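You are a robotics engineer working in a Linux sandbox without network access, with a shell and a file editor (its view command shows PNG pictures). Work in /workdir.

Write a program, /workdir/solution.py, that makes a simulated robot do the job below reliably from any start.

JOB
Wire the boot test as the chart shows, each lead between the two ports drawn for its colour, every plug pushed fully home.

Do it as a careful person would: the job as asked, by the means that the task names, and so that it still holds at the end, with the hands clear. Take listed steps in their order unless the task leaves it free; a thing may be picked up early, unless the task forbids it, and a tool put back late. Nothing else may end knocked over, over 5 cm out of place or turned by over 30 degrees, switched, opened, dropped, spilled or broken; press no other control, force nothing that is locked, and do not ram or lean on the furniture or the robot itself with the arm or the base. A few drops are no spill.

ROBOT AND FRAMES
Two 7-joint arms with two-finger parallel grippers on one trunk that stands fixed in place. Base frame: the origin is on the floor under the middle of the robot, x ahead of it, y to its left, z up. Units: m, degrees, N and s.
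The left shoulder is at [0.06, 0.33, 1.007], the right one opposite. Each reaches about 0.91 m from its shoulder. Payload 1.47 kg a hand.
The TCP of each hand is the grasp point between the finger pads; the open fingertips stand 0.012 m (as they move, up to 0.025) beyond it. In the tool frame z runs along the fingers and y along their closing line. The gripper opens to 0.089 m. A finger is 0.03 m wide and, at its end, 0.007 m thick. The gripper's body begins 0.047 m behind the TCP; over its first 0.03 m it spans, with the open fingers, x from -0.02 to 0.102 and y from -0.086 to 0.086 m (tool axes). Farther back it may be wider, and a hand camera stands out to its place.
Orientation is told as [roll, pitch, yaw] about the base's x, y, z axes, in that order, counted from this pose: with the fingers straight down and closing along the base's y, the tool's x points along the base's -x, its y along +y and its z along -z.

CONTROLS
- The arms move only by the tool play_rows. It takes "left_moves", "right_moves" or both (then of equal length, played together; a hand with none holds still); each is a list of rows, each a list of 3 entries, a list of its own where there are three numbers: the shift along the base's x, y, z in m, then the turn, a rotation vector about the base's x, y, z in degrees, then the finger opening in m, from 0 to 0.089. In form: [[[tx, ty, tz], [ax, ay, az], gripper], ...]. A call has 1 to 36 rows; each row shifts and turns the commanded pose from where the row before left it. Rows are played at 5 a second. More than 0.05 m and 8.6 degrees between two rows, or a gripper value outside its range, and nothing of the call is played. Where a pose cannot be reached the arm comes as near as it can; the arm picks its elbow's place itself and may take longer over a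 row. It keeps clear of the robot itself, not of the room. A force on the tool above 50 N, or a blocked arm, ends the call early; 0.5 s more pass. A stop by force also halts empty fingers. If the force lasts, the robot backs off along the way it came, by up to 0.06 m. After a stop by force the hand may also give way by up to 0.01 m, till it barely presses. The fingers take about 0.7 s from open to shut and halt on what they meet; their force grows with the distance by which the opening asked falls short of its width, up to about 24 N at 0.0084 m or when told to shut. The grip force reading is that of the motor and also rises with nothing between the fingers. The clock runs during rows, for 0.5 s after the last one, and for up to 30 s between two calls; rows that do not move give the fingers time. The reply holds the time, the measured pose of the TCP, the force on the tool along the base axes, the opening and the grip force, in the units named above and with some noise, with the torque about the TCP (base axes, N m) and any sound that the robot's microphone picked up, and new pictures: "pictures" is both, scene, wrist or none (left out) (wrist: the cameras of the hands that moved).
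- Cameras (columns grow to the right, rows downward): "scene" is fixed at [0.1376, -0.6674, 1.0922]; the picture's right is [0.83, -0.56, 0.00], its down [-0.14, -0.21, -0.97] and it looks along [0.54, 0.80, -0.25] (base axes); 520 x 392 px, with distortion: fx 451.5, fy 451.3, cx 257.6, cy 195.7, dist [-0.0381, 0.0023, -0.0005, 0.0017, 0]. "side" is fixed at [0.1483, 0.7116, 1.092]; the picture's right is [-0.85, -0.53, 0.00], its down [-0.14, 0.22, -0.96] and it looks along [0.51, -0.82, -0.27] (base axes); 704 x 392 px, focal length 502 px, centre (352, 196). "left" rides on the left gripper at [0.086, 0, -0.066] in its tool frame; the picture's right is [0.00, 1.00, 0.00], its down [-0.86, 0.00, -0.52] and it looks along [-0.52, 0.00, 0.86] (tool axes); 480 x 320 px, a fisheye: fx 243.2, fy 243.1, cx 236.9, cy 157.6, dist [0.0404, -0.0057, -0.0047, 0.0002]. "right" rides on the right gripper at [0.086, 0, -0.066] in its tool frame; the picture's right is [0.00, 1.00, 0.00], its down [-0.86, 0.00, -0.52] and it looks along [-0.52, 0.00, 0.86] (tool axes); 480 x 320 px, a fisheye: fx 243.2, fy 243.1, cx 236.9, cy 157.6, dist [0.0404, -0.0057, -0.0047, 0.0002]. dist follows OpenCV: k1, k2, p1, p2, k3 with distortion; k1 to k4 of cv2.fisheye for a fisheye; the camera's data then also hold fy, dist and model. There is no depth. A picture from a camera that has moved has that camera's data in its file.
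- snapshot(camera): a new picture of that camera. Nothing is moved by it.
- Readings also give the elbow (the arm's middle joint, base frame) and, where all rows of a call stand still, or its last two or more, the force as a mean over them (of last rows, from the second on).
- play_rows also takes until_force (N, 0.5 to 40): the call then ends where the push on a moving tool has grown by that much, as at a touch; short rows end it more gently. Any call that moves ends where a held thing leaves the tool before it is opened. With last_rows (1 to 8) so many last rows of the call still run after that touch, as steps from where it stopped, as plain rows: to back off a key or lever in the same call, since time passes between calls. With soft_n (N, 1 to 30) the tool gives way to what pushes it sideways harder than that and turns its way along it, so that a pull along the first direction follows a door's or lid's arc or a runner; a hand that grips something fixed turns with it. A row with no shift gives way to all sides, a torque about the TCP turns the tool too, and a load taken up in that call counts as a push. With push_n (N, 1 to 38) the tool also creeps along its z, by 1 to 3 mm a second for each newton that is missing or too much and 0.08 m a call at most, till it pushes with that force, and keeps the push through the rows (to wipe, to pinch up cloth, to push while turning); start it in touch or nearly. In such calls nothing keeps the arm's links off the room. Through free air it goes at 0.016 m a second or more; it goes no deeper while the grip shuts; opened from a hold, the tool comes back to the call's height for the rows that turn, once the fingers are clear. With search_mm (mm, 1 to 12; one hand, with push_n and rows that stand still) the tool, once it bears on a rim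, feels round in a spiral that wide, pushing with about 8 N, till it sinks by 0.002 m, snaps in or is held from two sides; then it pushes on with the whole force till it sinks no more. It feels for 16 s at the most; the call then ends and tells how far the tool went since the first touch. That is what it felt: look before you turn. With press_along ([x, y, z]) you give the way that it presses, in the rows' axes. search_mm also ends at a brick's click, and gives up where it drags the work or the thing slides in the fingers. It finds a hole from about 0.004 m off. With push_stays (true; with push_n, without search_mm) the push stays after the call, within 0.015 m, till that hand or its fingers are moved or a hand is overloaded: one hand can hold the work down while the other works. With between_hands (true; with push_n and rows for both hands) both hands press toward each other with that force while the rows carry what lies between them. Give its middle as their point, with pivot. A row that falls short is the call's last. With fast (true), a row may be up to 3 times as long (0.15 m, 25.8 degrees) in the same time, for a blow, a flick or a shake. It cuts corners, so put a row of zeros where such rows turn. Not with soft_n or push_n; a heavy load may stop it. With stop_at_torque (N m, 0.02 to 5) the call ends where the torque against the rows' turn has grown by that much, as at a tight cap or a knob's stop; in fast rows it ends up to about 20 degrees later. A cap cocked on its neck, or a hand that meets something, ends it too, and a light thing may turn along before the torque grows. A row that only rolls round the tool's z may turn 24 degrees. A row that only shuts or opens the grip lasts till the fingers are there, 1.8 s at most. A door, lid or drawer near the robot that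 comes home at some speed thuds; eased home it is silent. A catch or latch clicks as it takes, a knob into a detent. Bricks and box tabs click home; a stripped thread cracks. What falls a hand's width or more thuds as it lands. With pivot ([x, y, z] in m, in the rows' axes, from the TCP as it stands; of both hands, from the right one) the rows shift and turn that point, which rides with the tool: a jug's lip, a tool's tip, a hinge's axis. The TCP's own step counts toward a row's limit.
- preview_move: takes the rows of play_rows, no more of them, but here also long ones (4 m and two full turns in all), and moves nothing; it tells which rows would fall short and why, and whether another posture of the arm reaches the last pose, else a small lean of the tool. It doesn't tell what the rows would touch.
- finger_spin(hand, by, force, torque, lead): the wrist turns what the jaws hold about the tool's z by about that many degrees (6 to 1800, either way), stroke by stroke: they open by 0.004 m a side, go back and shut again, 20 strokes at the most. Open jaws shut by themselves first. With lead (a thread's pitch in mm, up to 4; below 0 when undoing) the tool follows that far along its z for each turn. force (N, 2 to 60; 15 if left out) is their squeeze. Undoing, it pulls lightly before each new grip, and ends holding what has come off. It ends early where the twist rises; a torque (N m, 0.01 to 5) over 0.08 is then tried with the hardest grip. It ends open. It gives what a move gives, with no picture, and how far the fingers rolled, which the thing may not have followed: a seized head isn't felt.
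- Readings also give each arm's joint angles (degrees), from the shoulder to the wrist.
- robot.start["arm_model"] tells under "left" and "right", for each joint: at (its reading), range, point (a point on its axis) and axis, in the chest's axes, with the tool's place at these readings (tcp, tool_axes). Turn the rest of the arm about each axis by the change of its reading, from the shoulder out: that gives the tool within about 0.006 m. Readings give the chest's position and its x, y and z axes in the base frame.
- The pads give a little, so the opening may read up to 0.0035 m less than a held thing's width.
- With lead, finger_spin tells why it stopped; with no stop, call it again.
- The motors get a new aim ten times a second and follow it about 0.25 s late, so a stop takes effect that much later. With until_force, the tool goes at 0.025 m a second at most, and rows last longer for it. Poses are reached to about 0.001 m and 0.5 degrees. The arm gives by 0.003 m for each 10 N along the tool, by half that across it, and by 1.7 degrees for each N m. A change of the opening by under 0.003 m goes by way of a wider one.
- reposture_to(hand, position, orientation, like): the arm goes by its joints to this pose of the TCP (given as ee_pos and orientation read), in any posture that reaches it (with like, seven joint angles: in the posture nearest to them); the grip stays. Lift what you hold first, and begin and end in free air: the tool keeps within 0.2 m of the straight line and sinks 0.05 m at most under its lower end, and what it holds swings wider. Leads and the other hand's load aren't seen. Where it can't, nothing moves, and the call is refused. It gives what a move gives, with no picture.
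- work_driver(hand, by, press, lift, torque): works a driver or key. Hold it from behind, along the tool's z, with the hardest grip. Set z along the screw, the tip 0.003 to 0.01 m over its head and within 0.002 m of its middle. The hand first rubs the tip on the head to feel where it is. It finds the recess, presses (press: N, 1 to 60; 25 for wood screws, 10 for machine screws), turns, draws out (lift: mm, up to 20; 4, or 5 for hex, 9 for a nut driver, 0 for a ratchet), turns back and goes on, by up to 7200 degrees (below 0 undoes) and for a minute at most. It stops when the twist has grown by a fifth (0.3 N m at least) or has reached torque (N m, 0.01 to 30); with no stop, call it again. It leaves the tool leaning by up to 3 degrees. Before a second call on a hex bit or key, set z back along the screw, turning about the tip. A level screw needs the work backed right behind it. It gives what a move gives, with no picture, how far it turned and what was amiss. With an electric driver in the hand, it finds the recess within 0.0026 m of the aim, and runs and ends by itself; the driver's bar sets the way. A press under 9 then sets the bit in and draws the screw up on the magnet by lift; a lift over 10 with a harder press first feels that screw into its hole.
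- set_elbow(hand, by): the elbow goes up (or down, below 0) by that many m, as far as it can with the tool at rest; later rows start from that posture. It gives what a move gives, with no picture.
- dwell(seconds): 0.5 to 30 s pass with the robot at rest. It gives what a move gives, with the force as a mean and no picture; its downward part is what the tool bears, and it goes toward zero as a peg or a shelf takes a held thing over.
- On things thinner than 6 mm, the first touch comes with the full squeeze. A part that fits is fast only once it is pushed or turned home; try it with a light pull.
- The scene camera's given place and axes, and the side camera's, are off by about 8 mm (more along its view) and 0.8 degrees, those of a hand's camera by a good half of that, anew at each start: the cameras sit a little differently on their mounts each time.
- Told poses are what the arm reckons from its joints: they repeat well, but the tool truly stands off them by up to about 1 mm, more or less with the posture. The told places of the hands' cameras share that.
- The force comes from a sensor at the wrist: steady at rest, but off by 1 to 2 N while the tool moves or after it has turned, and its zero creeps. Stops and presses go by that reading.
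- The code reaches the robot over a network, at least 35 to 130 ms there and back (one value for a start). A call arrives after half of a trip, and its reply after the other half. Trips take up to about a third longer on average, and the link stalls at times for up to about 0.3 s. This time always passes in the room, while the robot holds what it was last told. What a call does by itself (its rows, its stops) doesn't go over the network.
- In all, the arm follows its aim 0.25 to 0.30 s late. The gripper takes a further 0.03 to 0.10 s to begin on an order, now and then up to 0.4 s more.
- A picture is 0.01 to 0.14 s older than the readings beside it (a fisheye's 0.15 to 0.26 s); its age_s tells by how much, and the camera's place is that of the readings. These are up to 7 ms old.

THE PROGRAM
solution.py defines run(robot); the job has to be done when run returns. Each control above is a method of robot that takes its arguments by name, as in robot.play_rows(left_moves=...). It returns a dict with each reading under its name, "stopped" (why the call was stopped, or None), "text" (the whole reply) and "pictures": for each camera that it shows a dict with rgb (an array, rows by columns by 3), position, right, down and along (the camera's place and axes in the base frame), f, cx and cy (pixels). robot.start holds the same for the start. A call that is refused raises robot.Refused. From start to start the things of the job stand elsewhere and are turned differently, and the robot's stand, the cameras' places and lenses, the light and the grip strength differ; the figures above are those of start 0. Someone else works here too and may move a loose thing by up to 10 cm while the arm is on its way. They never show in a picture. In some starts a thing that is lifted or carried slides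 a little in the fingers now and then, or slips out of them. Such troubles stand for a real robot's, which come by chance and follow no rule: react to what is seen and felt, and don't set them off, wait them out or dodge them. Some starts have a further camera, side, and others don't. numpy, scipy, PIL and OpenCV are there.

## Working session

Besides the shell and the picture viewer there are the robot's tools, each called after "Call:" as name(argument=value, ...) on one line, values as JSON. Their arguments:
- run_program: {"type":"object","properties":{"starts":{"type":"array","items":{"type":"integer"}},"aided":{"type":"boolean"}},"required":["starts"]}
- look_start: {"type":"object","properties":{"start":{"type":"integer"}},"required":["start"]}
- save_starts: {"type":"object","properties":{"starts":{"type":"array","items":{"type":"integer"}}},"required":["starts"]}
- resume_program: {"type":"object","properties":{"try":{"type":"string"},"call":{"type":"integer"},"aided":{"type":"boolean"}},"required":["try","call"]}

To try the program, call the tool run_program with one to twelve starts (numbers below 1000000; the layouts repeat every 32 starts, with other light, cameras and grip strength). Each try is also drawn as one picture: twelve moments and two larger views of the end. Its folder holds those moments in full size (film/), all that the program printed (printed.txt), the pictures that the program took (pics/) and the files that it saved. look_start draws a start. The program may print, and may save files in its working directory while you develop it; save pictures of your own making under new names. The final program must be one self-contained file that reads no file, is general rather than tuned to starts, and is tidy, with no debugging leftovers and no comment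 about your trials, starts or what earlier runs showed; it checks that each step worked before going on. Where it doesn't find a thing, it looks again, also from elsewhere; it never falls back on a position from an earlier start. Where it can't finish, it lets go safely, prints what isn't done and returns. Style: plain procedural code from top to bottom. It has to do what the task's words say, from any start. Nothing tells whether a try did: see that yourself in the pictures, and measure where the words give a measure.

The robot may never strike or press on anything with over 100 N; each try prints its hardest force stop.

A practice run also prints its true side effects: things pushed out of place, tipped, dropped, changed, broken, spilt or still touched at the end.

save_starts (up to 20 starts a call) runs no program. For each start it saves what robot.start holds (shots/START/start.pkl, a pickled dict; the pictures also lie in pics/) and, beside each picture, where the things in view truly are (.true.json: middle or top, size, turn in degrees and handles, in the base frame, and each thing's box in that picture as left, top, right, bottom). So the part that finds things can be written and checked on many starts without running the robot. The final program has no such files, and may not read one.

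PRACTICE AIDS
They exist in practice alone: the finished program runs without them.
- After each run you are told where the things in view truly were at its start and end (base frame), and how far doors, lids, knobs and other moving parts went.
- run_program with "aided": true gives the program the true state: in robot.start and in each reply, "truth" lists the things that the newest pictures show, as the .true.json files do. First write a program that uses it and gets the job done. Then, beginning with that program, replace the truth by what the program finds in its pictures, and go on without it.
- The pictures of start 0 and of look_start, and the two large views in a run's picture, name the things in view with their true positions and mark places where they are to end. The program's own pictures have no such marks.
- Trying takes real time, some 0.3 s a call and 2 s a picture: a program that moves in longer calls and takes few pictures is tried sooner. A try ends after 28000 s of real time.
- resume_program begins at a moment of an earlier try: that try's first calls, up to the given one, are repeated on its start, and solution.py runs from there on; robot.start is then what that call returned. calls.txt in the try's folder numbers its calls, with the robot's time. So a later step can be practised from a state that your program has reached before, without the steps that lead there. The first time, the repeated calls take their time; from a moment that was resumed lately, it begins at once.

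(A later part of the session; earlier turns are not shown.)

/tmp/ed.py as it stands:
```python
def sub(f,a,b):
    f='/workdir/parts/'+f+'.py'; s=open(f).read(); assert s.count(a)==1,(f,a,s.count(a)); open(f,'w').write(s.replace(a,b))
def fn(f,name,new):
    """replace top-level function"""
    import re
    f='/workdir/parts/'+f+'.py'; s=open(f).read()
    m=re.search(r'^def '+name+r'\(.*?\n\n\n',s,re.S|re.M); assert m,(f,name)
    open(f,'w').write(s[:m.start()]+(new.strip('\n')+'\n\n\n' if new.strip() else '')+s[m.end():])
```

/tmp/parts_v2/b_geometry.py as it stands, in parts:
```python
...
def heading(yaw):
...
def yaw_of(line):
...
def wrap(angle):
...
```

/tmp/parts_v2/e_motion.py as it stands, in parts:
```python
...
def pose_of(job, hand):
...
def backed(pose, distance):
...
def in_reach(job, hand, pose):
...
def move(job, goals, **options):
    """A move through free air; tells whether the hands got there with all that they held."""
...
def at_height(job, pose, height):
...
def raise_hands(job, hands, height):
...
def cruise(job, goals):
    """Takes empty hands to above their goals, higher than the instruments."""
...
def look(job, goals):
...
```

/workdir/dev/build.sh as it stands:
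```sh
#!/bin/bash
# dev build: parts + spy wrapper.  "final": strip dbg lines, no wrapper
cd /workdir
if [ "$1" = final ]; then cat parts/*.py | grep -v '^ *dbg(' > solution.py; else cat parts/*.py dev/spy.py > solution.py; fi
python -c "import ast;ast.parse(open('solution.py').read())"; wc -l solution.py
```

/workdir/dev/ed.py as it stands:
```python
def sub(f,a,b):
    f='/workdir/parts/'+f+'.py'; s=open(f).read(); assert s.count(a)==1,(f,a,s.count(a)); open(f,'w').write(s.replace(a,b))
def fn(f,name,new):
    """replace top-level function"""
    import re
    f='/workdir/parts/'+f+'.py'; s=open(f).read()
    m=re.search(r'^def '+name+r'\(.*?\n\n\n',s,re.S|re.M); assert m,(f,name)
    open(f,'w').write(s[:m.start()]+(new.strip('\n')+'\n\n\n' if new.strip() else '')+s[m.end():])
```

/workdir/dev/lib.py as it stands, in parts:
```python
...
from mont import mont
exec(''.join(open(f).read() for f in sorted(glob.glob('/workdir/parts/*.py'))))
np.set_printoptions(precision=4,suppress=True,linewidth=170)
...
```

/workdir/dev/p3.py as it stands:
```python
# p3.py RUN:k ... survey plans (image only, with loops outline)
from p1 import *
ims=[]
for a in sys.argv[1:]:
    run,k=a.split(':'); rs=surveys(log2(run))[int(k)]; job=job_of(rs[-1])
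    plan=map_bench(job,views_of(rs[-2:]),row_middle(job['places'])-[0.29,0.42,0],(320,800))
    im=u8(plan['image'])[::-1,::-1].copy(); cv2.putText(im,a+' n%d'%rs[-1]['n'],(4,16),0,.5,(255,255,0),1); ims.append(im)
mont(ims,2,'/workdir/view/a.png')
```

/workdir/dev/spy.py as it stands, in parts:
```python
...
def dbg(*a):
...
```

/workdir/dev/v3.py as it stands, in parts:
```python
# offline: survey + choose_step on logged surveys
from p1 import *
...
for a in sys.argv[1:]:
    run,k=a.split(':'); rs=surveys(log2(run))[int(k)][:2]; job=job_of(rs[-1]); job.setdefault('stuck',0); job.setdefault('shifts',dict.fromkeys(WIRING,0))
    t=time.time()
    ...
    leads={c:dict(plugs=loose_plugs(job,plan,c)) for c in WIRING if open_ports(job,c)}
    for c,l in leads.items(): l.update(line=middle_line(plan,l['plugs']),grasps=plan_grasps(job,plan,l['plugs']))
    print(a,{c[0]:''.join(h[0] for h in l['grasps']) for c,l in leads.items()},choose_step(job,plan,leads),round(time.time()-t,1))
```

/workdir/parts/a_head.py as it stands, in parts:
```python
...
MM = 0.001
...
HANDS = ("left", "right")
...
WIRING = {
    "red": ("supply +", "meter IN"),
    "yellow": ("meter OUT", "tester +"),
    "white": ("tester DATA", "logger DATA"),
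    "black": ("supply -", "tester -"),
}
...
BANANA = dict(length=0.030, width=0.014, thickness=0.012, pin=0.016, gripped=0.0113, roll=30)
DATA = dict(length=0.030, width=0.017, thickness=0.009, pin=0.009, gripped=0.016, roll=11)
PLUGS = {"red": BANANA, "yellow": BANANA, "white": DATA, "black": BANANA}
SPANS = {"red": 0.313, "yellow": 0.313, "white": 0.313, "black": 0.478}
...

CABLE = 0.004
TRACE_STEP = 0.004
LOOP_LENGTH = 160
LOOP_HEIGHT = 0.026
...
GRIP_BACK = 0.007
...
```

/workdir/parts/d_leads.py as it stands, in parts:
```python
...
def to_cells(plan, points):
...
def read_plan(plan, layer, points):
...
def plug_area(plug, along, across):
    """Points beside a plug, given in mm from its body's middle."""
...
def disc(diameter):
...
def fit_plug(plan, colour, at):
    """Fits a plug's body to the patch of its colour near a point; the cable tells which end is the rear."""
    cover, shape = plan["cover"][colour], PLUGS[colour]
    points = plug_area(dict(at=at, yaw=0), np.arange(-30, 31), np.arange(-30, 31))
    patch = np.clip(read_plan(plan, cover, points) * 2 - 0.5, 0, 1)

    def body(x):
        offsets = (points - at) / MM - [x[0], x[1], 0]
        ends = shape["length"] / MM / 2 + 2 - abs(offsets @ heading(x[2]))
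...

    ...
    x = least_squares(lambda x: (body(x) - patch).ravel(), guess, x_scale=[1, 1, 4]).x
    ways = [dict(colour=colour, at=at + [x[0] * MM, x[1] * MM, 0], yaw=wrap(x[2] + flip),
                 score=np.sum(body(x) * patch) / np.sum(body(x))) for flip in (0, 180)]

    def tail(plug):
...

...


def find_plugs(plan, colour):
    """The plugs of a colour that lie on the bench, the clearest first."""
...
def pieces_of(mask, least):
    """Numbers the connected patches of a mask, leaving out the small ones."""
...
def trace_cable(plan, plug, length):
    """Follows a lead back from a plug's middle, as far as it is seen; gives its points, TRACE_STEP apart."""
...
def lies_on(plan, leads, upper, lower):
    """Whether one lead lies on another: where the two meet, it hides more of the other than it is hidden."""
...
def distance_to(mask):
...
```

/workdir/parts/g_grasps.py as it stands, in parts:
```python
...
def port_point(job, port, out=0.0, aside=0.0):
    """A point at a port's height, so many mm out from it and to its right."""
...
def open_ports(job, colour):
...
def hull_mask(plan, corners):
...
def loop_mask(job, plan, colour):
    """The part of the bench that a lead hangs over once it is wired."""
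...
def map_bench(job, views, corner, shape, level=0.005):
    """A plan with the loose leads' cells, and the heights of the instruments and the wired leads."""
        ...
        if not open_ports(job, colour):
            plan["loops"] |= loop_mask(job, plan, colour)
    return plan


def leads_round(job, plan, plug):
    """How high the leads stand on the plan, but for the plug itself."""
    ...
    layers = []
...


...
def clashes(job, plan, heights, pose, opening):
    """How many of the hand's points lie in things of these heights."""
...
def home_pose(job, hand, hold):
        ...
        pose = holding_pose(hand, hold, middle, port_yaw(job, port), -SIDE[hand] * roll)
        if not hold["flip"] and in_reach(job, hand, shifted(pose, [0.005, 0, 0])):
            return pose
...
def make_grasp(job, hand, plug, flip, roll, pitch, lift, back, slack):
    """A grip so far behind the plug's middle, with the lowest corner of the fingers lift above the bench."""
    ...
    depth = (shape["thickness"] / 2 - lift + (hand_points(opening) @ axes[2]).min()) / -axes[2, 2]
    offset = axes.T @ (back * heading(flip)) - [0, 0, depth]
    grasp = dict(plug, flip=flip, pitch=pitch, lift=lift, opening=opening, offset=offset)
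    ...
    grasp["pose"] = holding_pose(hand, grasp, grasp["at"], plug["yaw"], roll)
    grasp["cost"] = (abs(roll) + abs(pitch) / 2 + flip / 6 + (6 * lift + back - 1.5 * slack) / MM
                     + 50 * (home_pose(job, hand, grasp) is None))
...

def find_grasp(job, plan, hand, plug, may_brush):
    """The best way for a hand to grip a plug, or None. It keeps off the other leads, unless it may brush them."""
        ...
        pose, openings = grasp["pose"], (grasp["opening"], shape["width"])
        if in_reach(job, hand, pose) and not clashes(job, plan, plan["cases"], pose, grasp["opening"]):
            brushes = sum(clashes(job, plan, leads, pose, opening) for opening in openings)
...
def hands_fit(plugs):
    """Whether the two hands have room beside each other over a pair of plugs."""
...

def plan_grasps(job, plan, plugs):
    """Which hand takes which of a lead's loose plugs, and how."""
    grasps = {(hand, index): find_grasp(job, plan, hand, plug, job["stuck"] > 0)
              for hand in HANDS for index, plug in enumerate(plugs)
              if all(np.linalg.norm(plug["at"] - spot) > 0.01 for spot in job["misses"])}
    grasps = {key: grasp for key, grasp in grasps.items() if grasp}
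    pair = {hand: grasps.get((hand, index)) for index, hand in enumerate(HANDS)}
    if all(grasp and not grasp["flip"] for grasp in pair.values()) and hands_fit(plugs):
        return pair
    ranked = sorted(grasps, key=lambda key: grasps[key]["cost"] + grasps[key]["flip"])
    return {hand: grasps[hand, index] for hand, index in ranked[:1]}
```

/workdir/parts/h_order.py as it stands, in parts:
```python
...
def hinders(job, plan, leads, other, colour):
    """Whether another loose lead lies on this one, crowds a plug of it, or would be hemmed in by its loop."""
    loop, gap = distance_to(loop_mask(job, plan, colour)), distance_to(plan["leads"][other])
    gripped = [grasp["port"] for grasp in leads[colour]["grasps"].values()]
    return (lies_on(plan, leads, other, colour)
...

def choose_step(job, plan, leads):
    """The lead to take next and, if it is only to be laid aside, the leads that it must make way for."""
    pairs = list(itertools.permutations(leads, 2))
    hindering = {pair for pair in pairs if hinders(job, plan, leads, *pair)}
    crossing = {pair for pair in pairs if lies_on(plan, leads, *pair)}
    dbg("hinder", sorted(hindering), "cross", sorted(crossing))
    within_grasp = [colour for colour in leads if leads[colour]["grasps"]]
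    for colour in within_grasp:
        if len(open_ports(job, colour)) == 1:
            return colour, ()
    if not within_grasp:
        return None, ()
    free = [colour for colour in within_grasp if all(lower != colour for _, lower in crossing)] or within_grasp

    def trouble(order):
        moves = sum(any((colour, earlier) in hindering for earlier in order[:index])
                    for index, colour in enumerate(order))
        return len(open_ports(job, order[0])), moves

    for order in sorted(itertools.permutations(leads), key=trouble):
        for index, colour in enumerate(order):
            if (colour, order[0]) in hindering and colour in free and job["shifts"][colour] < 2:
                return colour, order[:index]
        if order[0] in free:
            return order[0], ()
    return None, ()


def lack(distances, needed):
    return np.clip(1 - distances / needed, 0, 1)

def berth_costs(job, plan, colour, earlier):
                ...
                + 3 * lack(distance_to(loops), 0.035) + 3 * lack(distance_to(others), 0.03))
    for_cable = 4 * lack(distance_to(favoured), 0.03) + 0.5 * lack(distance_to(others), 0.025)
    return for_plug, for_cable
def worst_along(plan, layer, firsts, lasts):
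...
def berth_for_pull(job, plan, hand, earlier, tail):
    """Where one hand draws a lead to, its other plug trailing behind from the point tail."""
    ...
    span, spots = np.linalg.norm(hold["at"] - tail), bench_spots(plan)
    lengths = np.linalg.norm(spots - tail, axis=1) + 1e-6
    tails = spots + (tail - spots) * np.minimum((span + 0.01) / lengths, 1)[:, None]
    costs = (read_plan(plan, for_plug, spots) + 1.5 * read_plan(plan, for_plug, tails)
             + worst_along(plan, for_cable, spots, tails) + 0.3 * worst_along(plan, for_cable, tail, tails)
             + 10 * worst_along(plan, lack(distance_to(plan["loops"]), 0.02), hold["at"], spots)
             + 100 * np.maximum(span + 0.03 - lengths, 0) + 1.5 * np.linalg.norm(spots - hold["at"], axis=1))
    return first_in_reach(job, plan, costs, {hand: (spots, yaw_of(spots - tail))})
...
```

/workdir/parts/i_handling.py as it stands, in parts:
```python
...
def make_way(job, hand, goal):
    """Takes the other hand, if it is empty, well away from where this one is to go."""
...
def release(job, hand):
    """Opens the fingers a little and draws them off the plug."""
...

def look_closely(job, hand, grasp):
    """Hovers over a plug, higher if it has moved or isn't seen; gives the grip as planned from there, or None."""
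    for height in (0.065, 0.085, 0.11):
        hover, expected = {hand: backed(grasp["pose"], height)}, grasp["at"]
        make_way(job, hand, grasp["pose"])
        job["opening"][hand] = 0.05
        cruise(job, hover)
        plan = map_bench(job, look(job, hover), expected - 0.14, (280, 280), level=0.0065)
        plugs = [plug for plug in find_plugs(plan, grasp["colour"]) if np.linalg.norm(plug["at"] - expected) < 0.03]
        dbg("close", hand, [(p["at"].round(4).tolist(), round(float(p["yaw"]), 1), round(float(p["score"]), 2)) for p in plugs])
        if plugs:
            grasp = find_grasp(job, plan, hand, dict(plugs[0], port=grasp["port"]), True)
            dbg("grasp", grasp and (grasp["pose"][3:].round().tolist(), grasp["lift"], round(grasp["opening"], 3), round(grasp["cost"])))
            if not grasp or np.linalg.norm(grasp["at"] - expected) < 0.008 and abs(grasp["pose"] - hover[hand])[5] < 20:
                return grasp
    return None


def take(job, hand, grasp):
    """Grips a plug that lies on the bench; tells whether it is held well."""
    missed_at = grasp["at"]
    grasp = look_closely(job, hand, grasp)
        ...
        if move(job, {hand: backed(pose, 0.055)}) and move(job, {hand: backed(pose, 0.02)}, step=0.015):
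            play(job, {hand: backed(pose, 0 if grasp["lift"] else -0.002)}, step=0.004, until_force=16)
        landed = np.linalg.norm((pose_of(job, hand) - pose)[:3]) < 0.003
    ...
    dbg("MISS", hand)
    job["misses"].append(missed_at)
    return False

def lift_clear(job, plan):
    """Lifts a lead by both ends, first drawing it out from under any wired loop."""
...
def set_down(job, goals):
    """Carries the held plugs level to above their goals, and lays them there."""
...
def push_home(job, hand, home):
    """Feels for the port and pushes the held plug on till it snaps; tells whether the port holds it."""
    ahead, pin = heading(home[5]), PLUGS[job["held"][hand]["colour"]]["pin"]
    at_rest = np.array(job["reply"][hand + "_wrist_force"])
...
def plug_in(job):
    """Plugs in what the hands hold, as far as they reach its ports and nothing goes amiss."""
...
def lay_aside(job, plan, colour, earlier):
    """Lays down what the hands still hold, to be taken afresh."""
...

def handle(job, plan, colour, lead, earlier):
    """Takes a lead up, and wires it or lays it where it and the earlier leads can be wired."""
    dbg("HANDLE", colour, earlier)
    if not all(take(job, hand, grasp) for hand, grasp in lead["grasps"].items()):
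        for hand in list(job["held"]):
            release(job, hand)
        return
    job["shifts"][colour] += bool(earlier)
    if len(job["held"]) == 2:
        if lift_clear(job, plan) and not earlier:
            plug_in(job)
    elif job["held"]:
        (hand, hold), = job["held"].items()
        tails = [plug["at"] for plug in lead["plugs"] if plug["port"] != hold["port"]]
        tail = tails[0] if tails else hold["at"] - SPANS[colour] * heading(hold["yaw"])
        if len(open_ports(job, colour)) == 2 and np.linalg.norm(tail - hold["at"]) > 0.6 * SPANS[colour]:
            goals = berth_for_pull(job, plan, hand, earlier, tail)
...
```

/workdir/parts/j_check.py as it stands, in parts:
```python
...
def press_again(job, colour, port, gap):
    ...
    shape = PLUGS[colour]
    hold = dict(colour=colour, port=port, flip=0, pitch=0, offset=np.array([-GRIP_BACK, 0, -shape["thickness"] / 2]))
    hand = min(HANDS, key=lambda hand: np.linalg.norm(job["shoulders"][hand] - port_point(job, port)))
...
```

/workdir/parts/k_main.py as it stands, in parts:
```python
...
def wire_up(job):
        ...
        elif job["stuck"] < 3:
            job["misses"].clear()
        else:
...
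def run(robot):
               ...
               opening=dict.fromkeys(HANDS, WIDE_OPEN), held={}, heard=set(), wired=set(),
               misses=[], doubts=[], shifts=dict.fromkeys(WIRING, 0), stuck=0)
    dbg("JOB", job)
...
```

```bash
cd /workdir/dev; grep -n 'PLUGS\[\|CABLE' ../parts/*.py | cut -d: -f1,2 | tr '\n' ' '; python - <<'E'
from ed import *
import re,glob
# plugs, grasps and holds carry their shape
sub('d_leads','dict(colour=colour, at=at + [x[0] * MM, x[1] * MM, 0], yaw=wrap(x[2] + flip),','dict(colour=colour, shape=shape, at=at + [x[0] * MM, x[1] * MM, 0], yaw=wrap(x[2] + flip),')
for f in glob.glob('/workdir/parts/*.py'):
    s=open(f).read()
    s=re.sub(r'PLUGS\[(\w+)\["colour"\]\]',r'\1["shape"]',s).replace('PLUGS[job["held"][hand]["colour"]]','job["held"][hand]["shape"]')
    open(f,'w').write(s)
sub('j_check','''    hold = dict(colour=colour, port=port, flip=0, pitch=0, offset=''','''    hold = dict(shape=shape, port=port, flip=0, pitch=0, offset=''')
sub('a_head','CABLE = 0.004\n','')
sub('a_head','PLUGS = {','CABLE = dict(width=0.006, thickness=0.004, gripped=0.0015)\nPLUGS = {')
fn('g_grasps','leads_round','''
def leads_round(job, plan, colour, own, fringe):
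    """How high the leads stand on the plan. Left out are the own lead in one area, and all leads in its fringe."""
    layers = []
    for other, mask in plan["leads"].items():
        rest = ~(own if other == colour else fringe)
        thick = cv2.morphologyEx(mask.astype(np.uint8), cv2.MORPH_OPEN, disc(11))
        layers += [CABLE["thickness"] * (mask & rest), BANANA["thickness"] * thick * rest]
    return np.max(layers, 0)
''')
sub('g_grasps','def leads_round(job, plan,','def leads_round(plan,')
sub('g_grasps','''            plan["loops"] |= loop_mask(job, plan, colour)
''','''            seen = plan["origin"][:2] + MM * np.argwhere(pieces_of(plan["leads"][colour], 300))
            loop = hull_mask(plan, [*seen, *(port_point(job, port)[:2] for port in WIRING[colour])])
            plan["cases"] = np.maximum(plan["cases"], LOOP_HEIGHT * loop)
            plan["loops"] |= loop
''')
sub('g_grasps','''    shape, port = hold["shape"], hold["port"]
''','''    shape, port = hold["shape"], hold["port"]
    if shape is CABLE or hold["flip"]:
        return None
''')
sub('g_grasps','''        if not hold["flip"] and in_reach(''','''        if in_reach(''')
sub('g_grasps','back * heading(flip)','back * heading(-flip)')
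sub('g_grasps','+ flip / 6 +','+ abs(flip) / 6 +')
fn('g_grasps','find_grasp','''
def best_grasp(job, plan, hand, grasps, leads, may_brush):
    """The cheapest grip that has room, or None. It keeps off the loose leads, unless it may brush them."""
    fitting = []
    for grasp in grasps:
        pose, openings = grasp["pose"], (grasp["opening"], grasp["shape"]["width"])
        if in_reach(job, hand, pose) and not clashes(job, plan, plan["cases"], pose, grasp["opening"]):
            brushes = sum(clashes(job, plan, leads, pose, opening) for opening in openings)
            if brushes <= 60 * may_brush:
                fitting.append(dict(grasp, cost=grasp["cost"] + 20 * bool(brushes) + 3 * brushes))
    return min(fitting, key=lambda grasp: grasp["cost"], default=None)


def grasp_on_plug(job, plan, hand, plug, may_brush):
    """The best way for a hand to grip a plug, or None."""
    ways = [(0, pitch, lift, slack) for pitch, lift in ((0, 0), (-8, 0), (-15, 0), (0, CABLE["thickness"]))
            for slack in (0.012, 0.006)]
    ways += [(side * roll, 0, 0, 0.007) for roll in (6, 11, 16, 21, 26, 30) for side in (1, -1)
             if roll <= plug["shape"]["roll"]]
    grasps = [make_grasp(job, hand, plug, flip, roll, pitch, lift, back, slack)
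              for flip, (roll, pitch, lift, slack), back in itertools.product((0, 180), ways, (GRIP_BACK, 0.013))]
    own, fringe = (hull_mask(plan, plug_area(plug, (rear, 32), (-half, half)).reshape(-1, 3))
                   for rear, half in ((-40, 13), (-22, 10)))
    return best_grasp(job, plan, hand, grasps, leads_round(plan, plug["colour"], own, fringe), may_brush)


def grasp_on_cable(job, plan, hand, plug, may_brush):
    """The best way for a hand to grip the cable a little behind a plug, or None."""
    line, grasps = trace_cable(plan, plug, 0.14), []
    for before, point, after in zip(line[6:], line[9:], line[12:]):
        chord = plug["at"] - point
        end, bend = dict(plug, shape=CABLE, yaw=yaw_of(chord)), wrap(yaw_of(before - after) - yaw_of(chord))
        grasps.append(make_grasp(job, hand, end, bend, 0, 0, 0, np.linalg.norm(chord), 0.012))
    spine = cv2.polylines(np.zeros(plan["bench"].shape, np.uint8), [np.int32(to_cells(plan, line)[:, ::-1])], False, 1)
    leads = leads_round(plan, plug["colour"], distance_to(spine) < 0.01, distance_to(spine) < 0.004)
    return best_grasp(job, plan, hand, grasps, leads, may_brush)
''')
fn('g_grasps','plan_grasps','''
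def plan_grasps(job, plan, plugs):
    """How the hands take a lead: by both plugs, else by the cable behind a plug that is hemmed in, else by one plug."""
    untried = [plug for plug in plugs if all(np.linalg.norm(plug["at"] - spot) > 0.012 for spot in job["tried"])]
    ends = [{hand: grasp_on_plug(job, plan, hand, plug, job["stuck"] > 0) for hand in HANDS} for plug in untried]
    pair = {hand: end[hand] for hand, end in zip(HANDS, ends) if end[hand] and not end[hand]["flip"]}
    if len(pair) == 2 and hands_fit(plugs):
        return pair
    cables = [{hand: grasp_on_cable(job, plan, hand, plug, job["stuck"] > 0) for hand in HANDS}
              for plug, end in zip(untried, ends) if not any(end.values())]
    for choices in (cables, ends):
        found = [(hand, grasp) for end in choices for hand, grasp in end.items() if grasp]
        if found:
            return dict([min(found, key=lambda item: item[1]["cost"] + abs(item[1]["flip"]))])
    return {}
''')
fn('i_handling','look_closely','''
def look_closely(job, hand, grasp):
    """Hovers over a grip, higher if the lead has moved or isn't seen; gives the grip as seen from there, or None."""
    for height in (0.065, 0.085, 0.11):
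        hover, expected, colour = {hand: backed(grasp["pose"], height)}, grasp["at"], grasp["colour"]
        make_way(job, hand, grasp["pose"])
        job["opening"][hand] = 0.05
        cruise(job, hover)
        plan = map_bench(job, look(job, hover), grasp["pose"][:3] - 0.14, (280, 280), level=0.0065)
        if grasp["shape"] is CABLE:
            dbg("cable", read_plan(plan, distance_to(plan["leads"][colour]), [grasp["pose"]]))
            return grasp if read_plan(plan, distance_to(plan["leads"][colour]), [grasp["pose"]])[0] < 0.004 else None
        plugs = [plug for plug in find_plugs(plan, colour) if np.linalg.norm(plug["at"] - expected) < 0.03]
        dbg("close", hand, [(p["at"].round(4).tolist(), round(float(p["yaw"]), 1), round(float(p["score"]), 2)) for p in plugs])
        if plugs:
            grasp = grasp_on_plug(job, plan, hand, dict(plugs[0], port=grasp["port"]), True)
            dbg("grasp", grasp and (grasp["pose"][3:].round().tolist(), grasp["lift"], round(grasp["opening"], 3), round(grasp["cost"])))
            if not grasp or np.linalg.norm(grasp["at"] - expected) < 0.008 and abs(grasp["pose"] - hover[hand])[5] < 20:
                return grasp
    return None
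''')
sub('i_handling','''    """Grips a plug that lies on the bench; tells whether it is held well."""''','''    """Grips a lead that lies on the bench; tells whether it is held well. Rolled fingers press on the bench."""''')
sub('i_handling','backed(pose, 0 if grasp["lift"] else -0.002)','backed(pose, -0.002 if pose[3] or shape is CABLE else 0)')
sub('i_handling','job["misses"].append(missed_at)','job["tried"].append(missed_at)')
sub('k_main','job["misses"].clear()','job["tried"].clear()')
sub('k_main','misses=[]','tried=[]')
fn('i_handling','lift_clear','''
def lift_clear(job, under):
    """Lifts a lead by both ends. If it lies under a wired loop, it is first drawn out."""
    height, out = (0.025, 0.205) if under else (0.05, 0.09)
    front = job["places"]["meter"][0] - out
    poses = {hand: pose_of(job, hand) for hand in HANDS}
    goals = {hand: at_height(job, np.append(min(pose[0], front), pose[1:]), height) for hand, pose in poses.items()}
    return raise_hands(job, HANDS, height) and move(job, goals, step=0.02) and raise_hands(job, HANDS, 0.11)


def drag(job, plan, lead, earlier, under):
    """Takes a lead that one hand holds to a better place; if its ends are close together, plugs that one in."""
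    (hand, hold), = job["held"].items()
    span = SPANS[hold["colour"]]
    tails = [plug["at"] for plug in lead["plugs"] if plug["port"] != hold["port"]]
    tail = tails[0] if tails else hold["at"] - span * heading(hold["yaw"])
    if len(open_ports(job, hold["colour"])) == 2 and np.linalg.norm(tail - hold["at"]) > 0.6 * span:
        job["tried"].append(hold["at"])
        goals = berth_for_pull(job, plan, hand, earlier, tail)
        make_way(job, hand, goals[hand])
        if raise_hands(job, [hand], 0.02 if under else 0.05 if hold["shape"] is CABLE else 0.13):
            set_down(job, goals)
    elif raise_hands(job, [hand], 0.07):
        plug_in(job)
''')
fn('i_handling','handle','''
def handle(job, plan, colour, lead, earlier):
    """Takes a lead up and wires it; or, if leads are named that come earlier, lays it out of their way."""
    dbg("HANDLE", colour, earlier, "".join(h[0] + "c" * (g["shape"] is CABLE) for h, g in lead["grasps"].items()))
    if not all(take(job, hand, grasp) for hand, grasp in lead["grasps"].items()):
        for hand in list(job["held"]):
            release(job, hand)
        return
    job["shifts"][colour] += earlier is not None
    under = read_plan(plan, plan["loops"] * 1.0, lead["line"]).any()
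    if len(job["held"]) == 1:
        drag(job, plan, lead, earlier or (), under)
    elif job["held"] and lift_clear(job, under) and earlier is None:
        plug_in(job)
    lay_aside(job, plan, colour, earlier or ())
''')
fn('h_order','choose_step','''
def choose_step(job, plan, leads):
    """The lead to take next and, if it is only to be laid aside, the leads that are to be wired before it."""
    pairs = list(itertools.permutations(leads, 2))
    hindering = {pair for pair in pairs if hinders(job, plan, leads, *pair)}
    crossing = [pair for pair in pairs if lies_on(plan, leads, *pair)]
    dbg("hinder", " ".join(a[0] + b[0] for a, b in sorted(hindering)), "cross", " ".join(a[0] + b[0] for a, b in crossing))
    within_grasp = [colour for colour in leads if leads[colour]["grasps"]]
    for colour in within_grasp:
        if len(open_ports(job, colour)) == 1:
            return colour, None
    if not within_grasp:
        return None, None
    free = [colour for colour in within_grasp if all(lower != colour for _, lower in crossing)] or within_grasp

    def trouble(order):
        moved = [colour for index, colour in enumerate(order)
                 if any((colour, earlier) in hindering for earlier in order[:index])]
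        return order[0] not in within_grasp, len(moved) + any((order[0], colour) in crossing and
                                                              (colour, order[0]) in hindering for colour in order)

    for order in sorted(itertools.permutations(leads), key=trouble):
        in_the_way = [colour for colour in order if (colour, order[0]) in hindering]
        for colour in in_the_way + [upper for upper, lower in crossing if lower in in_the_way]:
            if colour in free and job["shifts"][colour] < 3:
                return colour, order[:order.index(colour)]
        if order[0] in free:
            return order[0], None
    return None, None
''')
sub('h_order','''    gripped = [grasp["port"] for grasp in leads[colour]["grasps"].values()]''','''    gripped = [grasp["port"] for grasp in leads[colour]["grasps"].values() if grasp["shape"] is not CABLE]''')
sub('h_order','''    for_cable = 4 * lack(distance_to(favoured), 0.03) + 0.5 * lack(distance_to(others), 0.025)''','''    for_cable = 4 * lack(distance_to(favoured), 0.03) + 1.5 * lack(distance_to(others), 0.02)''')
sub('h_order','''             + 10 * worst_along(plan, lack(distance_to(plan["loops"]), 0.02), hold["at"], spots)
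             + 100 * np.maximum(span + 0.03 - lengths, 0) + 1.5 * np.linalg.norm(spots - hold["at"], axis=1))''','''             + 10 * worst_along(plan, lack(distance_to(plan["loops"]), 0.02), fingers, fingers + spots - hold["at"])
             + 100 * np.maximum(least - lengths, 0) + 1.5 * np.linalg.norm(spots - hold["at"], axis=1))''')
sub('h_order','''    lengths = np.linalg.norm(spots - tail, axis=1) + 1e-6
''','''    fingers, least = pose_of(job, hand)[:3], span - 0.01 if hold["shape"] is CABLE else span + 0.03
    lengths = np.linalg.norm(spots - tail, axis=1) + 1e-6
''')
E
sed -i "s/if t.startswith('HANDLE'): .*/if t.startswith('HANDLE'): o.append('%d:'%n+t[7]+('>'+''.join(c[0] for c in eval(t[t.index('('):t.index(')')+1])) if '(' in t else '')+('' if t.endswith(' lr') else '('+t.split()[-1]+')'))/" sum.py
sed -i "s/job.setdefault('stuck',0);/job.setdefault('stuck',0); job.setdefault('tried',[]);/; s/''.join(h\[0\] for h in l\['grasps'\])/''.join(h[0]+'c'*(g['shape'] is CABLE) for h,g in l['grasps'].items())/" v3.py
python v3.py 014_start23:{0,1,3} 014_start27:{0,1,4,5} 014_start28:{0,1,4}; grep -n '"cases"' ../parts/*.py | cut -c1-170
```

```text
../parts/a_head.py:105 ../parts/d_leads.py:83 ../parts/e_motion.py:52 ../parts/g_grasps.py:62 ../parts/g_grasps.py:98 ../parts/g_grasps.py:109 ../parts/g_grasps.py:123 ../parts/g_grasps.py:124 ../parts/h_order.py:104 ../parts/i_handling.py:14 ../parts/i_handling.py:41 ../parts/i_handling.py:103 ../parts/i_handling.py:134 ../parts/j_check.py:13 ../parts/j_check.py:28    hinder br by rb ry wb wy yb yr yw cross yr
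014_start23:0 {'r': 'l', 'y': 'r', 'w': 'lr', 'b': 'lr'} ('yellow', ('red', 'white')) 2.8
   hinder br rb rw ry wb wy yb yr yw cross yr yw
014_start23:1 {'r': 'rc', 'y': 'lc', 'w': 'lr', 'b': 'lr'} ('yellow', ('red', 'white')) 2.9
   hinder rb rw ry wb wy yb yr yw cross yr yw
014_start23:3 {'r': 'rc', 'y': 'lc', 'w': 'lr', 'b': 'lr'} ('yellow', ('red', 'white')) 2.7
   hinder br rb wb wy yb yr yw cross yr wb
014_start27:0 {'r': 'lr', 'y': 'lr', 'w': 'lr', 'b': 'lr'} ('yellow', ('red', 'white')) 3.3
   hinder br rb wb wy cross wb
014_start27:1 {'r': 'lr', 'y': 'lr', 'w': 'lr', 'b': 'lr'} ('white', ('red',)) 2.5
   hinder  cross 
014_start27:4 {'b': 'lc'} ('black', None) 1.5
   hinder  cross 
014_start27:5 {'b': 'lr'} ('black', None) 1.6
   hinder br rb wb wy yb yr yw cross yb wb
014_start28:0 {'r': 'lr', 'y': 'lr', 'w': 'lr', 'b': 'lr'} ('yellow', ('red', 'white')) 2.6
   hinder br rb wb wy cross wb
014_start28:1 {'r': 'lr', 'y': 'lr', 'w': 'lr', 'b': 'lr'} ('white', ('red',)) 2.6
   hinder  cross 
014_start28:4 {'b': 'lc'} ('black', None) 1.5
../parts/g_grasps.py:38:    plan["cases"] = np.zeros(shape)
../parts/g_grasps.py:39:    plan["cases"][max(int(to_cells(plan, places["meter"])[0]) - 2, 0):] = 0.078
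../parts/g_grasps.py:42:        plan["cases"][hull_mask(plan, corners)] = np.ptp(corners[:, 2])
../parts/g_grasps.py:46:        plan["cases"] = np.maximum(plan["cases"], (PORT_HEIGHT + 8) * MM * plug)
../parts/g_grasps.py:52:            plan["cases"] = np.maximum(plan["cases"], LOOP_HEIGHT * loop)
../parts/g_grasps.py:127:        if in_reach(job, hand, pose) and not clashes(job, plan, plan["cases"], pose, grasp["opening"]):
../parts/h_order.py:84:                + 6 * lack(distance_to(plan["cases"]), 0.075)
../parts/h_order.py:101:    heights = cv2.dilate(plan["cases"], disc(11))
```

```bash
cd /workdir/dev; python - <<'E'
from ed import *
sub('h_order','lack(distance_to(plan["cases"]), 0.075)','lack(distance_to(plan["cases"] > LOOP_HEIGHT), 0.075)')
sub('h_order','''        moved = [colour for index, colour in enumerate(order)
                 if any((colour, earlier) in hindering for earlier in order[:index])]
        return order[0] not in within_grasp, len(moved) + any((order[0], colour) in crossing and
                                                              (colour, order[0]) in hindering for colour in order)
''','''        moves = sum(any((colour, earlier) in hindering for earlier in order[:index])
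                    for index, colour in enumerate(order))
        return len(open_ports(job, order[0])), moves
''')
sub('g_grasps','''            seen = plan["origin"][:2] + MM * np.argwhere(pieces_of(plan["leads"][colour], 300))
''','''            near = distance_to(loop_mask(job, plan, colour)) < 0.06
            seen = plan["origin"][:2] + MM * np.argwhere(pieces_of(plan["leads"][colour] & near, 200))
''')
E
cd ..; dev/build.sh
```

```text
1374 solution.py
```

Call:
run_program(starts=[12,23,27,28], aided=true)

```text
start 12: the program ran to its end; ended at 694 s after 336 calls; force stops 0; side effects: none; picture: runs/015_start12/film.png
truly, at the start (base frame, m): red lead middle [0.644, 0.052, 0.743]; red plug middle [0.633, 0.217, 0.746], turned 1.0 degrees; red plug middle [0.673, -0.111, 0.75], turned -165.0 degrees; yellow lead middle [0.672, -0.102, 0.742]; yellow plug middle [0.675, 0.064, 0.746], turned -1.0 degrees; yellow plug middle [0.668, -0.268, 0.746], turned 179.0 degrees; white lead middle [0.626, -0.04, 0.742]; white plug middle [0.607, 0.122, 0.744], turned 8.0 degrees; white plug middle [0.649, -0.2, 0.744], turned -169.0 degrees; black lead middle [0.574, -0.056, 0.742]; black plug middle [0.584, 0.189, 0.746], turned -2.0 degrees; black plug middle [0.564, -0.302, 0.746], turned 178.0 degrees; address label middle [0.73, -0.385, 0.815], turned -90.0 degrees; boot logger middle [0.765, -0.231, 0.788], turned -90.0 degrees; board tester middle [0.765, -0.091, 0.782], turned -90.0 degrees
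truly, at the end (base frame, m): red lead middle [0.599, 0.132, 0.77]; red plug middle [0.693, 0.167, 0.782], turned -90.0 degrees; red plug middle [0.693, 0.09, 0.782], turned -90.0 degrees; yellow lead middle [0.673, -0.102, 0.742]; yellow plug middle [0.675, 0.064, 0.746], turned -1.0 degrees; yellow plug middle [0.671, -0.268, 0.746], turned 178.0 degrees; white lead middle [0.601, -0.187, 0.761]; white plug middle [0.69, -0.145, 0.781], turned -91.0 degrees; white plug middle [0.689, -0.231, 0.781], turned -90.0 degrees; black lead middle [0.589, 0.062, 0.759]; black plug middle [0.693, 0.223, 0.782], turned -90.0 degrees; black plug middle [0.694, -0.091, 0.782], turned -90.0 degrees; address label middle [0.73, -0.385, 0.815], turned -90.0 degrees; power supply middle [0.765, 0.195, 0.795], turned -90.0 degrees; boot logger middle [0.766, -0.231, 0.788], turned -90.0 degrees; current meter middle [0.765, 0.062, 0.788], turned -90.0 degrees
truly, parts that move: brown mailer left inner wall turns from 90 (shut) to 0 (open) degrees: -0 at the start, -0 to -0 on the way, -0 at the end; brown mailer left wall top turns from 90 (shut) to 0 (open) degrees: -0 at the start, -0 to -0 on the way, -0 at the end; brown mailer left front ear turns from 90 (shut) to 0 (open) degrees: -0 at the start, -0 to -0 on the way, -0 at the end
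Not done: no plug is home in tester +, tester DATA, logger DATA.

start 23: the program ran to its end; ended at 483 s after 238 calls; force stops 0; side effects: none; picture: runs/015_start23/film.png
truly, at the start (base frame, m): red lead middle [0.609, 0.183, 0.742]; red plug middle [0.601, 0.349, 0.746], turned 3.0 degrees; red plug middle [0.619, 0.017, 0.746], turned -177.0 degrees; yellow lead middle [0.595, 0.018, 0.743]; yellow plug middle [0.632, 0.18, 0.746], turned -17.0 degrees; yellow plug middle [0.568, -0.146, 0.746], turned 171.0 degrees; white lead middle [0.524, -0.066, 0.742]; white plug middle [0.528, 0.096, 0.744], turned -2.0 degrees; white plug middle [0.519, -0.229, 0.744], turned 178.0 degrees; black lead middle [0.513, 0.065, 0.742]; black plug middle [0.564, 0.305, 0.746], turned -12.0 degrees; black plug middle [0.463, -0.176, 0.746], turned 168.0 degrees; current meter middle [0.715, 0.162, 0.788], turned -90.0 degrees; power supply middle [0.713, 0.307, 0.795], turned -87.0 degrees; address label middle [0.68, -0.285, 0.815], turned -90.0 degrees; boot logger middle [0.715, -0.131, 0.788], turned -90.0 degrees
truly, at the end (base frame, m): red lead middle [0.549, 0.235, 0.77]; red plug middle [0.642, 0.276, 0.782], turned -88.0 degrees; red plug middle [0.642, 0.189, 0.782], turned -90.0 degrees; yellow lead middle [0.549, 0.092, 0.769]; yellow plug middle [0.643, 0.133, 0.782], turned -90.0 degrees; yellow plug middle [0.643, 0.063, 0.782], turned -90.0 degrees; white lead middle [0.549, -0.087, 0.772]; white plug middle [0.639, -0.045, 0.782], turned -90.0 degrees; white plug middle [0.639, -0.131, 0.782], turned -89.0 degrees; black lead middle [0.539, 0.164, 0.759]; black plug middle [0.639, 0.332, 0.782], turned -87.0 degrees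; black plug middle [0.643, 0.009, 0.782], turned -90.0 degrees; address label middle [0.68, -0.285, 0.815], turned -90.0 degrees; boot logger middle [0.715, -0.131, 0.788], turned -90.0 degrees; power supply middle [0.713, 0.307, 0.795], turned -87.0 degrees; current meter middle [0.715, 0.162, 0.788], turned -90.0 degrees
truly, parts that move: brown mailer left inner wall turns from 90 (shut) to 0 (open) degrees: -0 at the start, -0 to -0 on the way, -0 at the end; brown mailer left wall top turns from 90 (shut) to 0 (open) degrees: -0 at the start, -0 to -0 on the way, -0 at the end; brown mailer left front ear turns from 90 (shut) to 0 (open) degrees: -0 at the start, -0 to -0 on the way, -0 at the end; brown mailer left outer wall turns from 90 (shut) to 0 (open) degrees: -0 at the start, -0 to -0 on the way, -0 at the end
All eight plugs are home.

start 27: the program ran to its end; ended at 497 s after 246 calls; force stops 0; side effects: none; picture: runs/015_start27/film.png
truly, at the start (base frame, m): red lead middle [0.545, 0.136, 0.742]; red plug middle [0.526, 0.301, 0.746], turned 7.0 degrees; red plug middle [0.564, -0.028, 0.746], turned -173.0 degrees; yellow lead middle [0.531, -0.002, 0.742]; yellow plug middle [0.525, 0.164, 0.746], turned 2.0 degrees; yellow plug middle [0.536, -0.168, 0.746], turned -178.0 degrees; white lead middle [0.443, -0.033, 0.744]; white plug middle [0.424, 0.129, 0.744], turned 6.0 degrees; white plug middle [0.471, -0.193, 0.745], turned -167.0 degrees; black lead middle [0.471, -0.016, 0.742]; black plug middle [0.504, 0.226, 0.746], turned -9.0 degrees; black plug middle [0.434, -0.257, 0.746], turned 174.0 degrees; power supply middle [0.665, 0.295, 0.795], turned -90.0 degrees; current meter middle [0.665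, 0.162, 0.788], turned -90.0 degrees; address label middle [0.63, -0.285, 0.815], turned -90.0 degrees; boot logger middle [0.665, -0.131, 0.788], turned -90.0 degrees
truly, at the end (base frame, m): red lead middle [0.498, 0.231, 0.77]; red plug middle [0.593, 0.267, 0.782], turned -90.0 degrees; red plug middle [0.592, 0.19, 0.782], turned -90.0 degrees; yellow lead middle [0.499, 0.093, 0.77]; yellow plug middle [0.593, 0.134, 0.782], turned -90.0 degrees; yellow plug middle [0.593, 0.063, 0.782], turned -90.0 degrees; white lead middle [0.499, -0.087, 0.771]; white plug middle [0.589, -0.045, 0.782], turned -91.0 degrees; white plug middle [0.589, -0.131, 0.782], turned -89.0 degrees; black lead middle [0.488, 0.162, 0.759]; black plug middle [0.593, 0.323, 0.782], turned -90.0 degrees; black plug middle [0.593, 0.009, 0.782], turned -90.0 degrees; address label middle [0.63, -0.285, 0.815], turned -90.0 degrees; boot logger middle [0.665, -0.131, 0.788], turned -90.0 degrees; power supply middle [0.665, 0.295, 0.795], turned -90.0 degrees; current meter middle [0.665, 0.162, 0.788], turned -90.0 degrees
truly, parts that move: brown mailer left inner wall turns from 90 (shut) to 0 (open) degrees: -0 at the start, -0 to -0 on the way, -0 at the end; brown mailer left wall top turns from 90 (shut) to 0 (open) degrees: -0 at the start, -0 to -0 on the way, -0 at the end; brown mailer left front ear turns from 90 (shut) to 0 (open) degrees: -0 at the start, -0 to -0 on the way, -0 at the end; brown mailer left outer wall turns from 90 (shut) to 0 (open) degrees: -0 at the start, -0 to -0 on the way, -0 at the end
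All eight plugs are home.

start 28: the program ran to its end; ended at 502 s after 247 calls; force stops 0; side effects: none; picture: runs/015_start28/film.png
truly, at the start (base frame, m): red lead middle [0.565, 0.099, 0.742]; red plug middle [0.572, 0.265, 0.746], turned -2.0 degrees; red plug middle [0.559, -0.067, 0.746], turned 178.0 degrees; yellow lead middle [0.499, 0.062, 0.744]; yellow plug middle [0.479, 0.227, 0.746], turned 5.0 degrees; yellow plug middle [0.513, -0.103, 0.746], turned -178.0 degrees; white lead middle [0.45, -0.054, 0.744]; white plug middle [0.446, 0.108, 0.744], turned 2.0 degrees; white plug middle [0.467, -0.215, 0.745], turned -170.0 degrees; black lead middle [0.468, -0.067, 0.742]; black plug middle [0.524, 0.159, 0.746], turned -4.0 degrees; black plug middle [0.43, -0.305, 0.746], turned 171.0 degrees; power supply middle [0.665, 0.245, 0.795], turned -90.0 degrees; current meter middle [0.665, 0.112, 0.788], turned -90.0 degrees; board tester middle [0.665, -0.041, 0.782], turned -90.0 degrees; back rest middle [0.625, 0.475, 0.79], turned -90.0 degrees
truly, at the end (base frame, m): red lead middle [0.499, 0.182, 0.77]; red plug middle [0.592, 0.217, 0.782], turned -90.0 degrees; red plug middle [0.592, 0.14, 0.782], turned -90.0 degrees; yellow lead middle [0.498, 0.043, 0.77]; yellow plug middle [0.592, 0.084, 0.782], turned -90.0 degrees; yellow plug middle [0.592, 0.013, 0.782], turned -90.0 degrees; white lead middle [0.498, -0.136, 0.772]; white plug middle [0.59, -0.095, 0.782], turned -90.0 degrees; white plug middle [0.588, -0.181, 0.782], turned -90.0 degrees; black lead middle [0.488, 0.113, 0.759]; black plug middle [0.593, 0.273, 0.782], turned -90.0 degrees; black plug middle [0.592, -0.041, 0.782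], turned -90.0 degrees; address label middle [0.63, -0.335, 0.815], turned -90.0 degrees; power supply middle [0.665, 0.245, 0.795], turned -90.0 degrees; boot logger middle [0.665, -0.181, 0.788], turned -90.0 degrees; current meter middle [0.665, 0.112, 0.788], turned -90.0 degrees
truly, parts that move: brown mailer left inner wall turns from 90 (shut) to 0 (open) degrees: -0 at the start, -0 to -0 on the way, -0 at the end; brown mailer left wall top turns from 90 (shut) to 0 (open) degrees: -0 at the start, -0 to -0 on the way, -0 at the end
All eight plugs are home.
```

```bash
cd /workdir; python dev/sum.py '015*'; python dev/jumps.py '015*'; python dev/show.py 015_start12 11 100 notes | grep -v 'close\|landed\|# grasp\|push\|port\|inhand' | cut -c1-200; python dev/show.py 015_start12 328 340 notes | grep rear; cd dev; python p3.py 015_start12:{0,1,2,3}
```

```text
015_start12 11:r>ywb 37:y(r) [45 MISS right] 49:w 86:w(r) 106:b>ry 132:r 172:b [213 PRESS tester + 0.0035] [219 PRESS tester DATA 0.0089] [229 advance F27] [230 advance F27] [232 NOSNAP 2.0021] [234 PRESS logger DATA 0.0066] [243 advance F25] [244 advance F26] [245 advance F26] [246 advance F27] [248 NOSNAP 2.008] [256 PRESS tester + 0.0031] [262 PRESS tester DATA 0.0091] [271 advance F26] [272 advance F26] [273 advance F28] [275 NOSNAP 2.7023] [277 PRESS logger DATA 0.0068] [286 advance F26] [287 advance F27] [288 advance F27] [290 NOSNAP 2.6043] [298 PRESS tester + 0.0034] [304 PRESS tester DATA 0.009] [313 advance F26] [314 advance F26] [315 advance F27] [317 NOSNAP 2.6023] [319 PRESS logger DATA 0.0065] [328 advance F26] [329 advance F27] [330 advance F27] [331 advance F25] [333 NOSNAP 2.4068]
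015_start23 11:y>rw(r) 27:y>rw 54:b>rwy 80:r 120:w 160:y 199:b
015_start27 11:y>rw 37:w>r 63:b>rwy 89:w [107 inhand [-3.2, 1.8, -0.2] -90.0 90 0.0173] 128:r 167:y [185 inhand [-0.9, 1.4, -0.1] -90.0 90 0.0137] 206:b
015_start28 11:y>rw 37:w>r 63:b>rwy 89:r 129:w 169:y 208:b
   # lead red [([-66.0, 147.0], 91, 0.89), ([-25.0, -162.0], -78, 0.98)] {'l': ([0.0, 0.0], 0, 0, -2), 'r': ([26.0, 0.0], 0, 0, 28)}
   # lead yellow [([-23.0, -7.0], 89, 0.95), ([-31.0, -320.0], -92, 0.93)] {'r': ([26.0, 0.0], 0, 0, 22)}
   # lead white [([-92.0, 57.0], 98, 0.93), ([-52.0, -257.0], -74, 0.95)] {'l': ([0.0, 0.0], 0, 0.004, 63), 'r': ([11.0, 0.0], 0, 0, 13)}
   # lead black [([-116.0, 119.0], 89, 0.76), ([-135.0, -355.0], -91, 0.78)] {'l': ([0.0, 0.0], 0, 0, -11), 'r': ([0.0, 0.0], 0, 0, -11)}
   # hinder br rb ry wb wr yb yw cross ry
   # HANDLE red ('yellow', 'white', 'black') lr
   # berth 0.1117 {'left': [0.518, 0.203, 0.742, 0.0, 0.0, 90.0], 'right': [0.518, -0.09, 0.747, 0.0, 0.0, -90.0]}
   # lead red [([-182.0, 152.0], 89, 0.82), ([-185.0, -162.0], -93, 0.83)] {'l': ([0.0, 0.0], 0, 0, -11), 'r': ([0.0, 0.0], 0, 0, -11)}
   # lead yellow [([-23.0, -6.0], 88, 0.95), ([-31.0, -320.0], -93, 0.94)] {'r': ([26.0, 0.0], 0, 0, 22)}
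   # lead white [([-93.0, 57.0], 96, 0.92), ([-52.0, -257.0], -75, 0.95)] {'l': ([11.0, 0.0], 0, 0, 58), 'r': ([11.0, 0.0], 0, 0, 13)}
   # lead black [([-116.0, 118.0], 89, 0.75), ([-136.0, -355.0], -91, 0.79)] {'l': ([0.0, 0.0], 0, 0, -11), 'r': ([0.0, 0.0], 0, 0, -11)}
   # hinder br wb wr yb yw cross 
   # HANDLE yellow None r
   # MISS right
   # lead red [([-182.0, 152.0], 88, 0.82), ([-185.0, -162.0], -93, 0.82)] {'l': ([0.0, 0.0], 0, 0, -11), 'r': ([0.0, 0.0], 0, 0, -11)}
   # lead yellow [([-23.0, -6.0], 89, 0.95), ([-28.0, -320.0], -91, 0.93)] {}
   # lead white [([-92.0, 57.0], 96, 0.93), ([-51.0, -258.0], -73, 0.96)] {'l': ([11.0, 0.0], 0, 0, 58), 'r': ([11.0, 0.0], 0, 0, 8)}
   # lead black [([-116.0, 118.0], 91, 0.76), ([-135.0, -355.0], -91, 0.79)] {'l': ([0.0, 0.0], 0, 0, -11), 'r': ([0.0, 0.0], 0, 0, -11)}
   # hinder br wb wr yb yw cross 
   # HANDLE white None lr
   # berth 0.8672 {'left': [0.607, -0.122, 0.744, 0.0, 0.0, -30.0]}
   # lead red [([-182.0, 152.0], 90, 0.82), ([-185.0, -162.0], -91, 0.82)] {'l': ([0.0, 0.0], 0, 0, -11), 'r': ([0.0, 0.0], 0, 0, -11)}
   # lead yellow [([-23.0, -6.0], 89, 0.95), ([-27.0, -321.0], -92, 0.92)] {}
   # lead white [([-85.0, -177.0], 9, 0.91)] {'r': ([0.0, 0.0], 0, 0, -11)}
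   # lead black [([-116.0, 118.0], 89, 0.75), ([-135.0, -355.0], -91, 0.78)] {'l': ([0.0, 0.0], 0, 0, -11), 'r': ([0.0, 0.0], 0, 0, -11)}
   # hinder br wb wy yb yw cross yw wb
   # HANDLE white None rTraceback (most recent call last):
  File "/workdir/dev/jumps.py", line 9, in <module>
    for h in (r.get('state') or {}).get('held',{}).values(): pos.pop(h['colour'],None); touched.add(h['colour'])
                                                                     ~^^^^^^^^^^
KeyError: 'colour'
```

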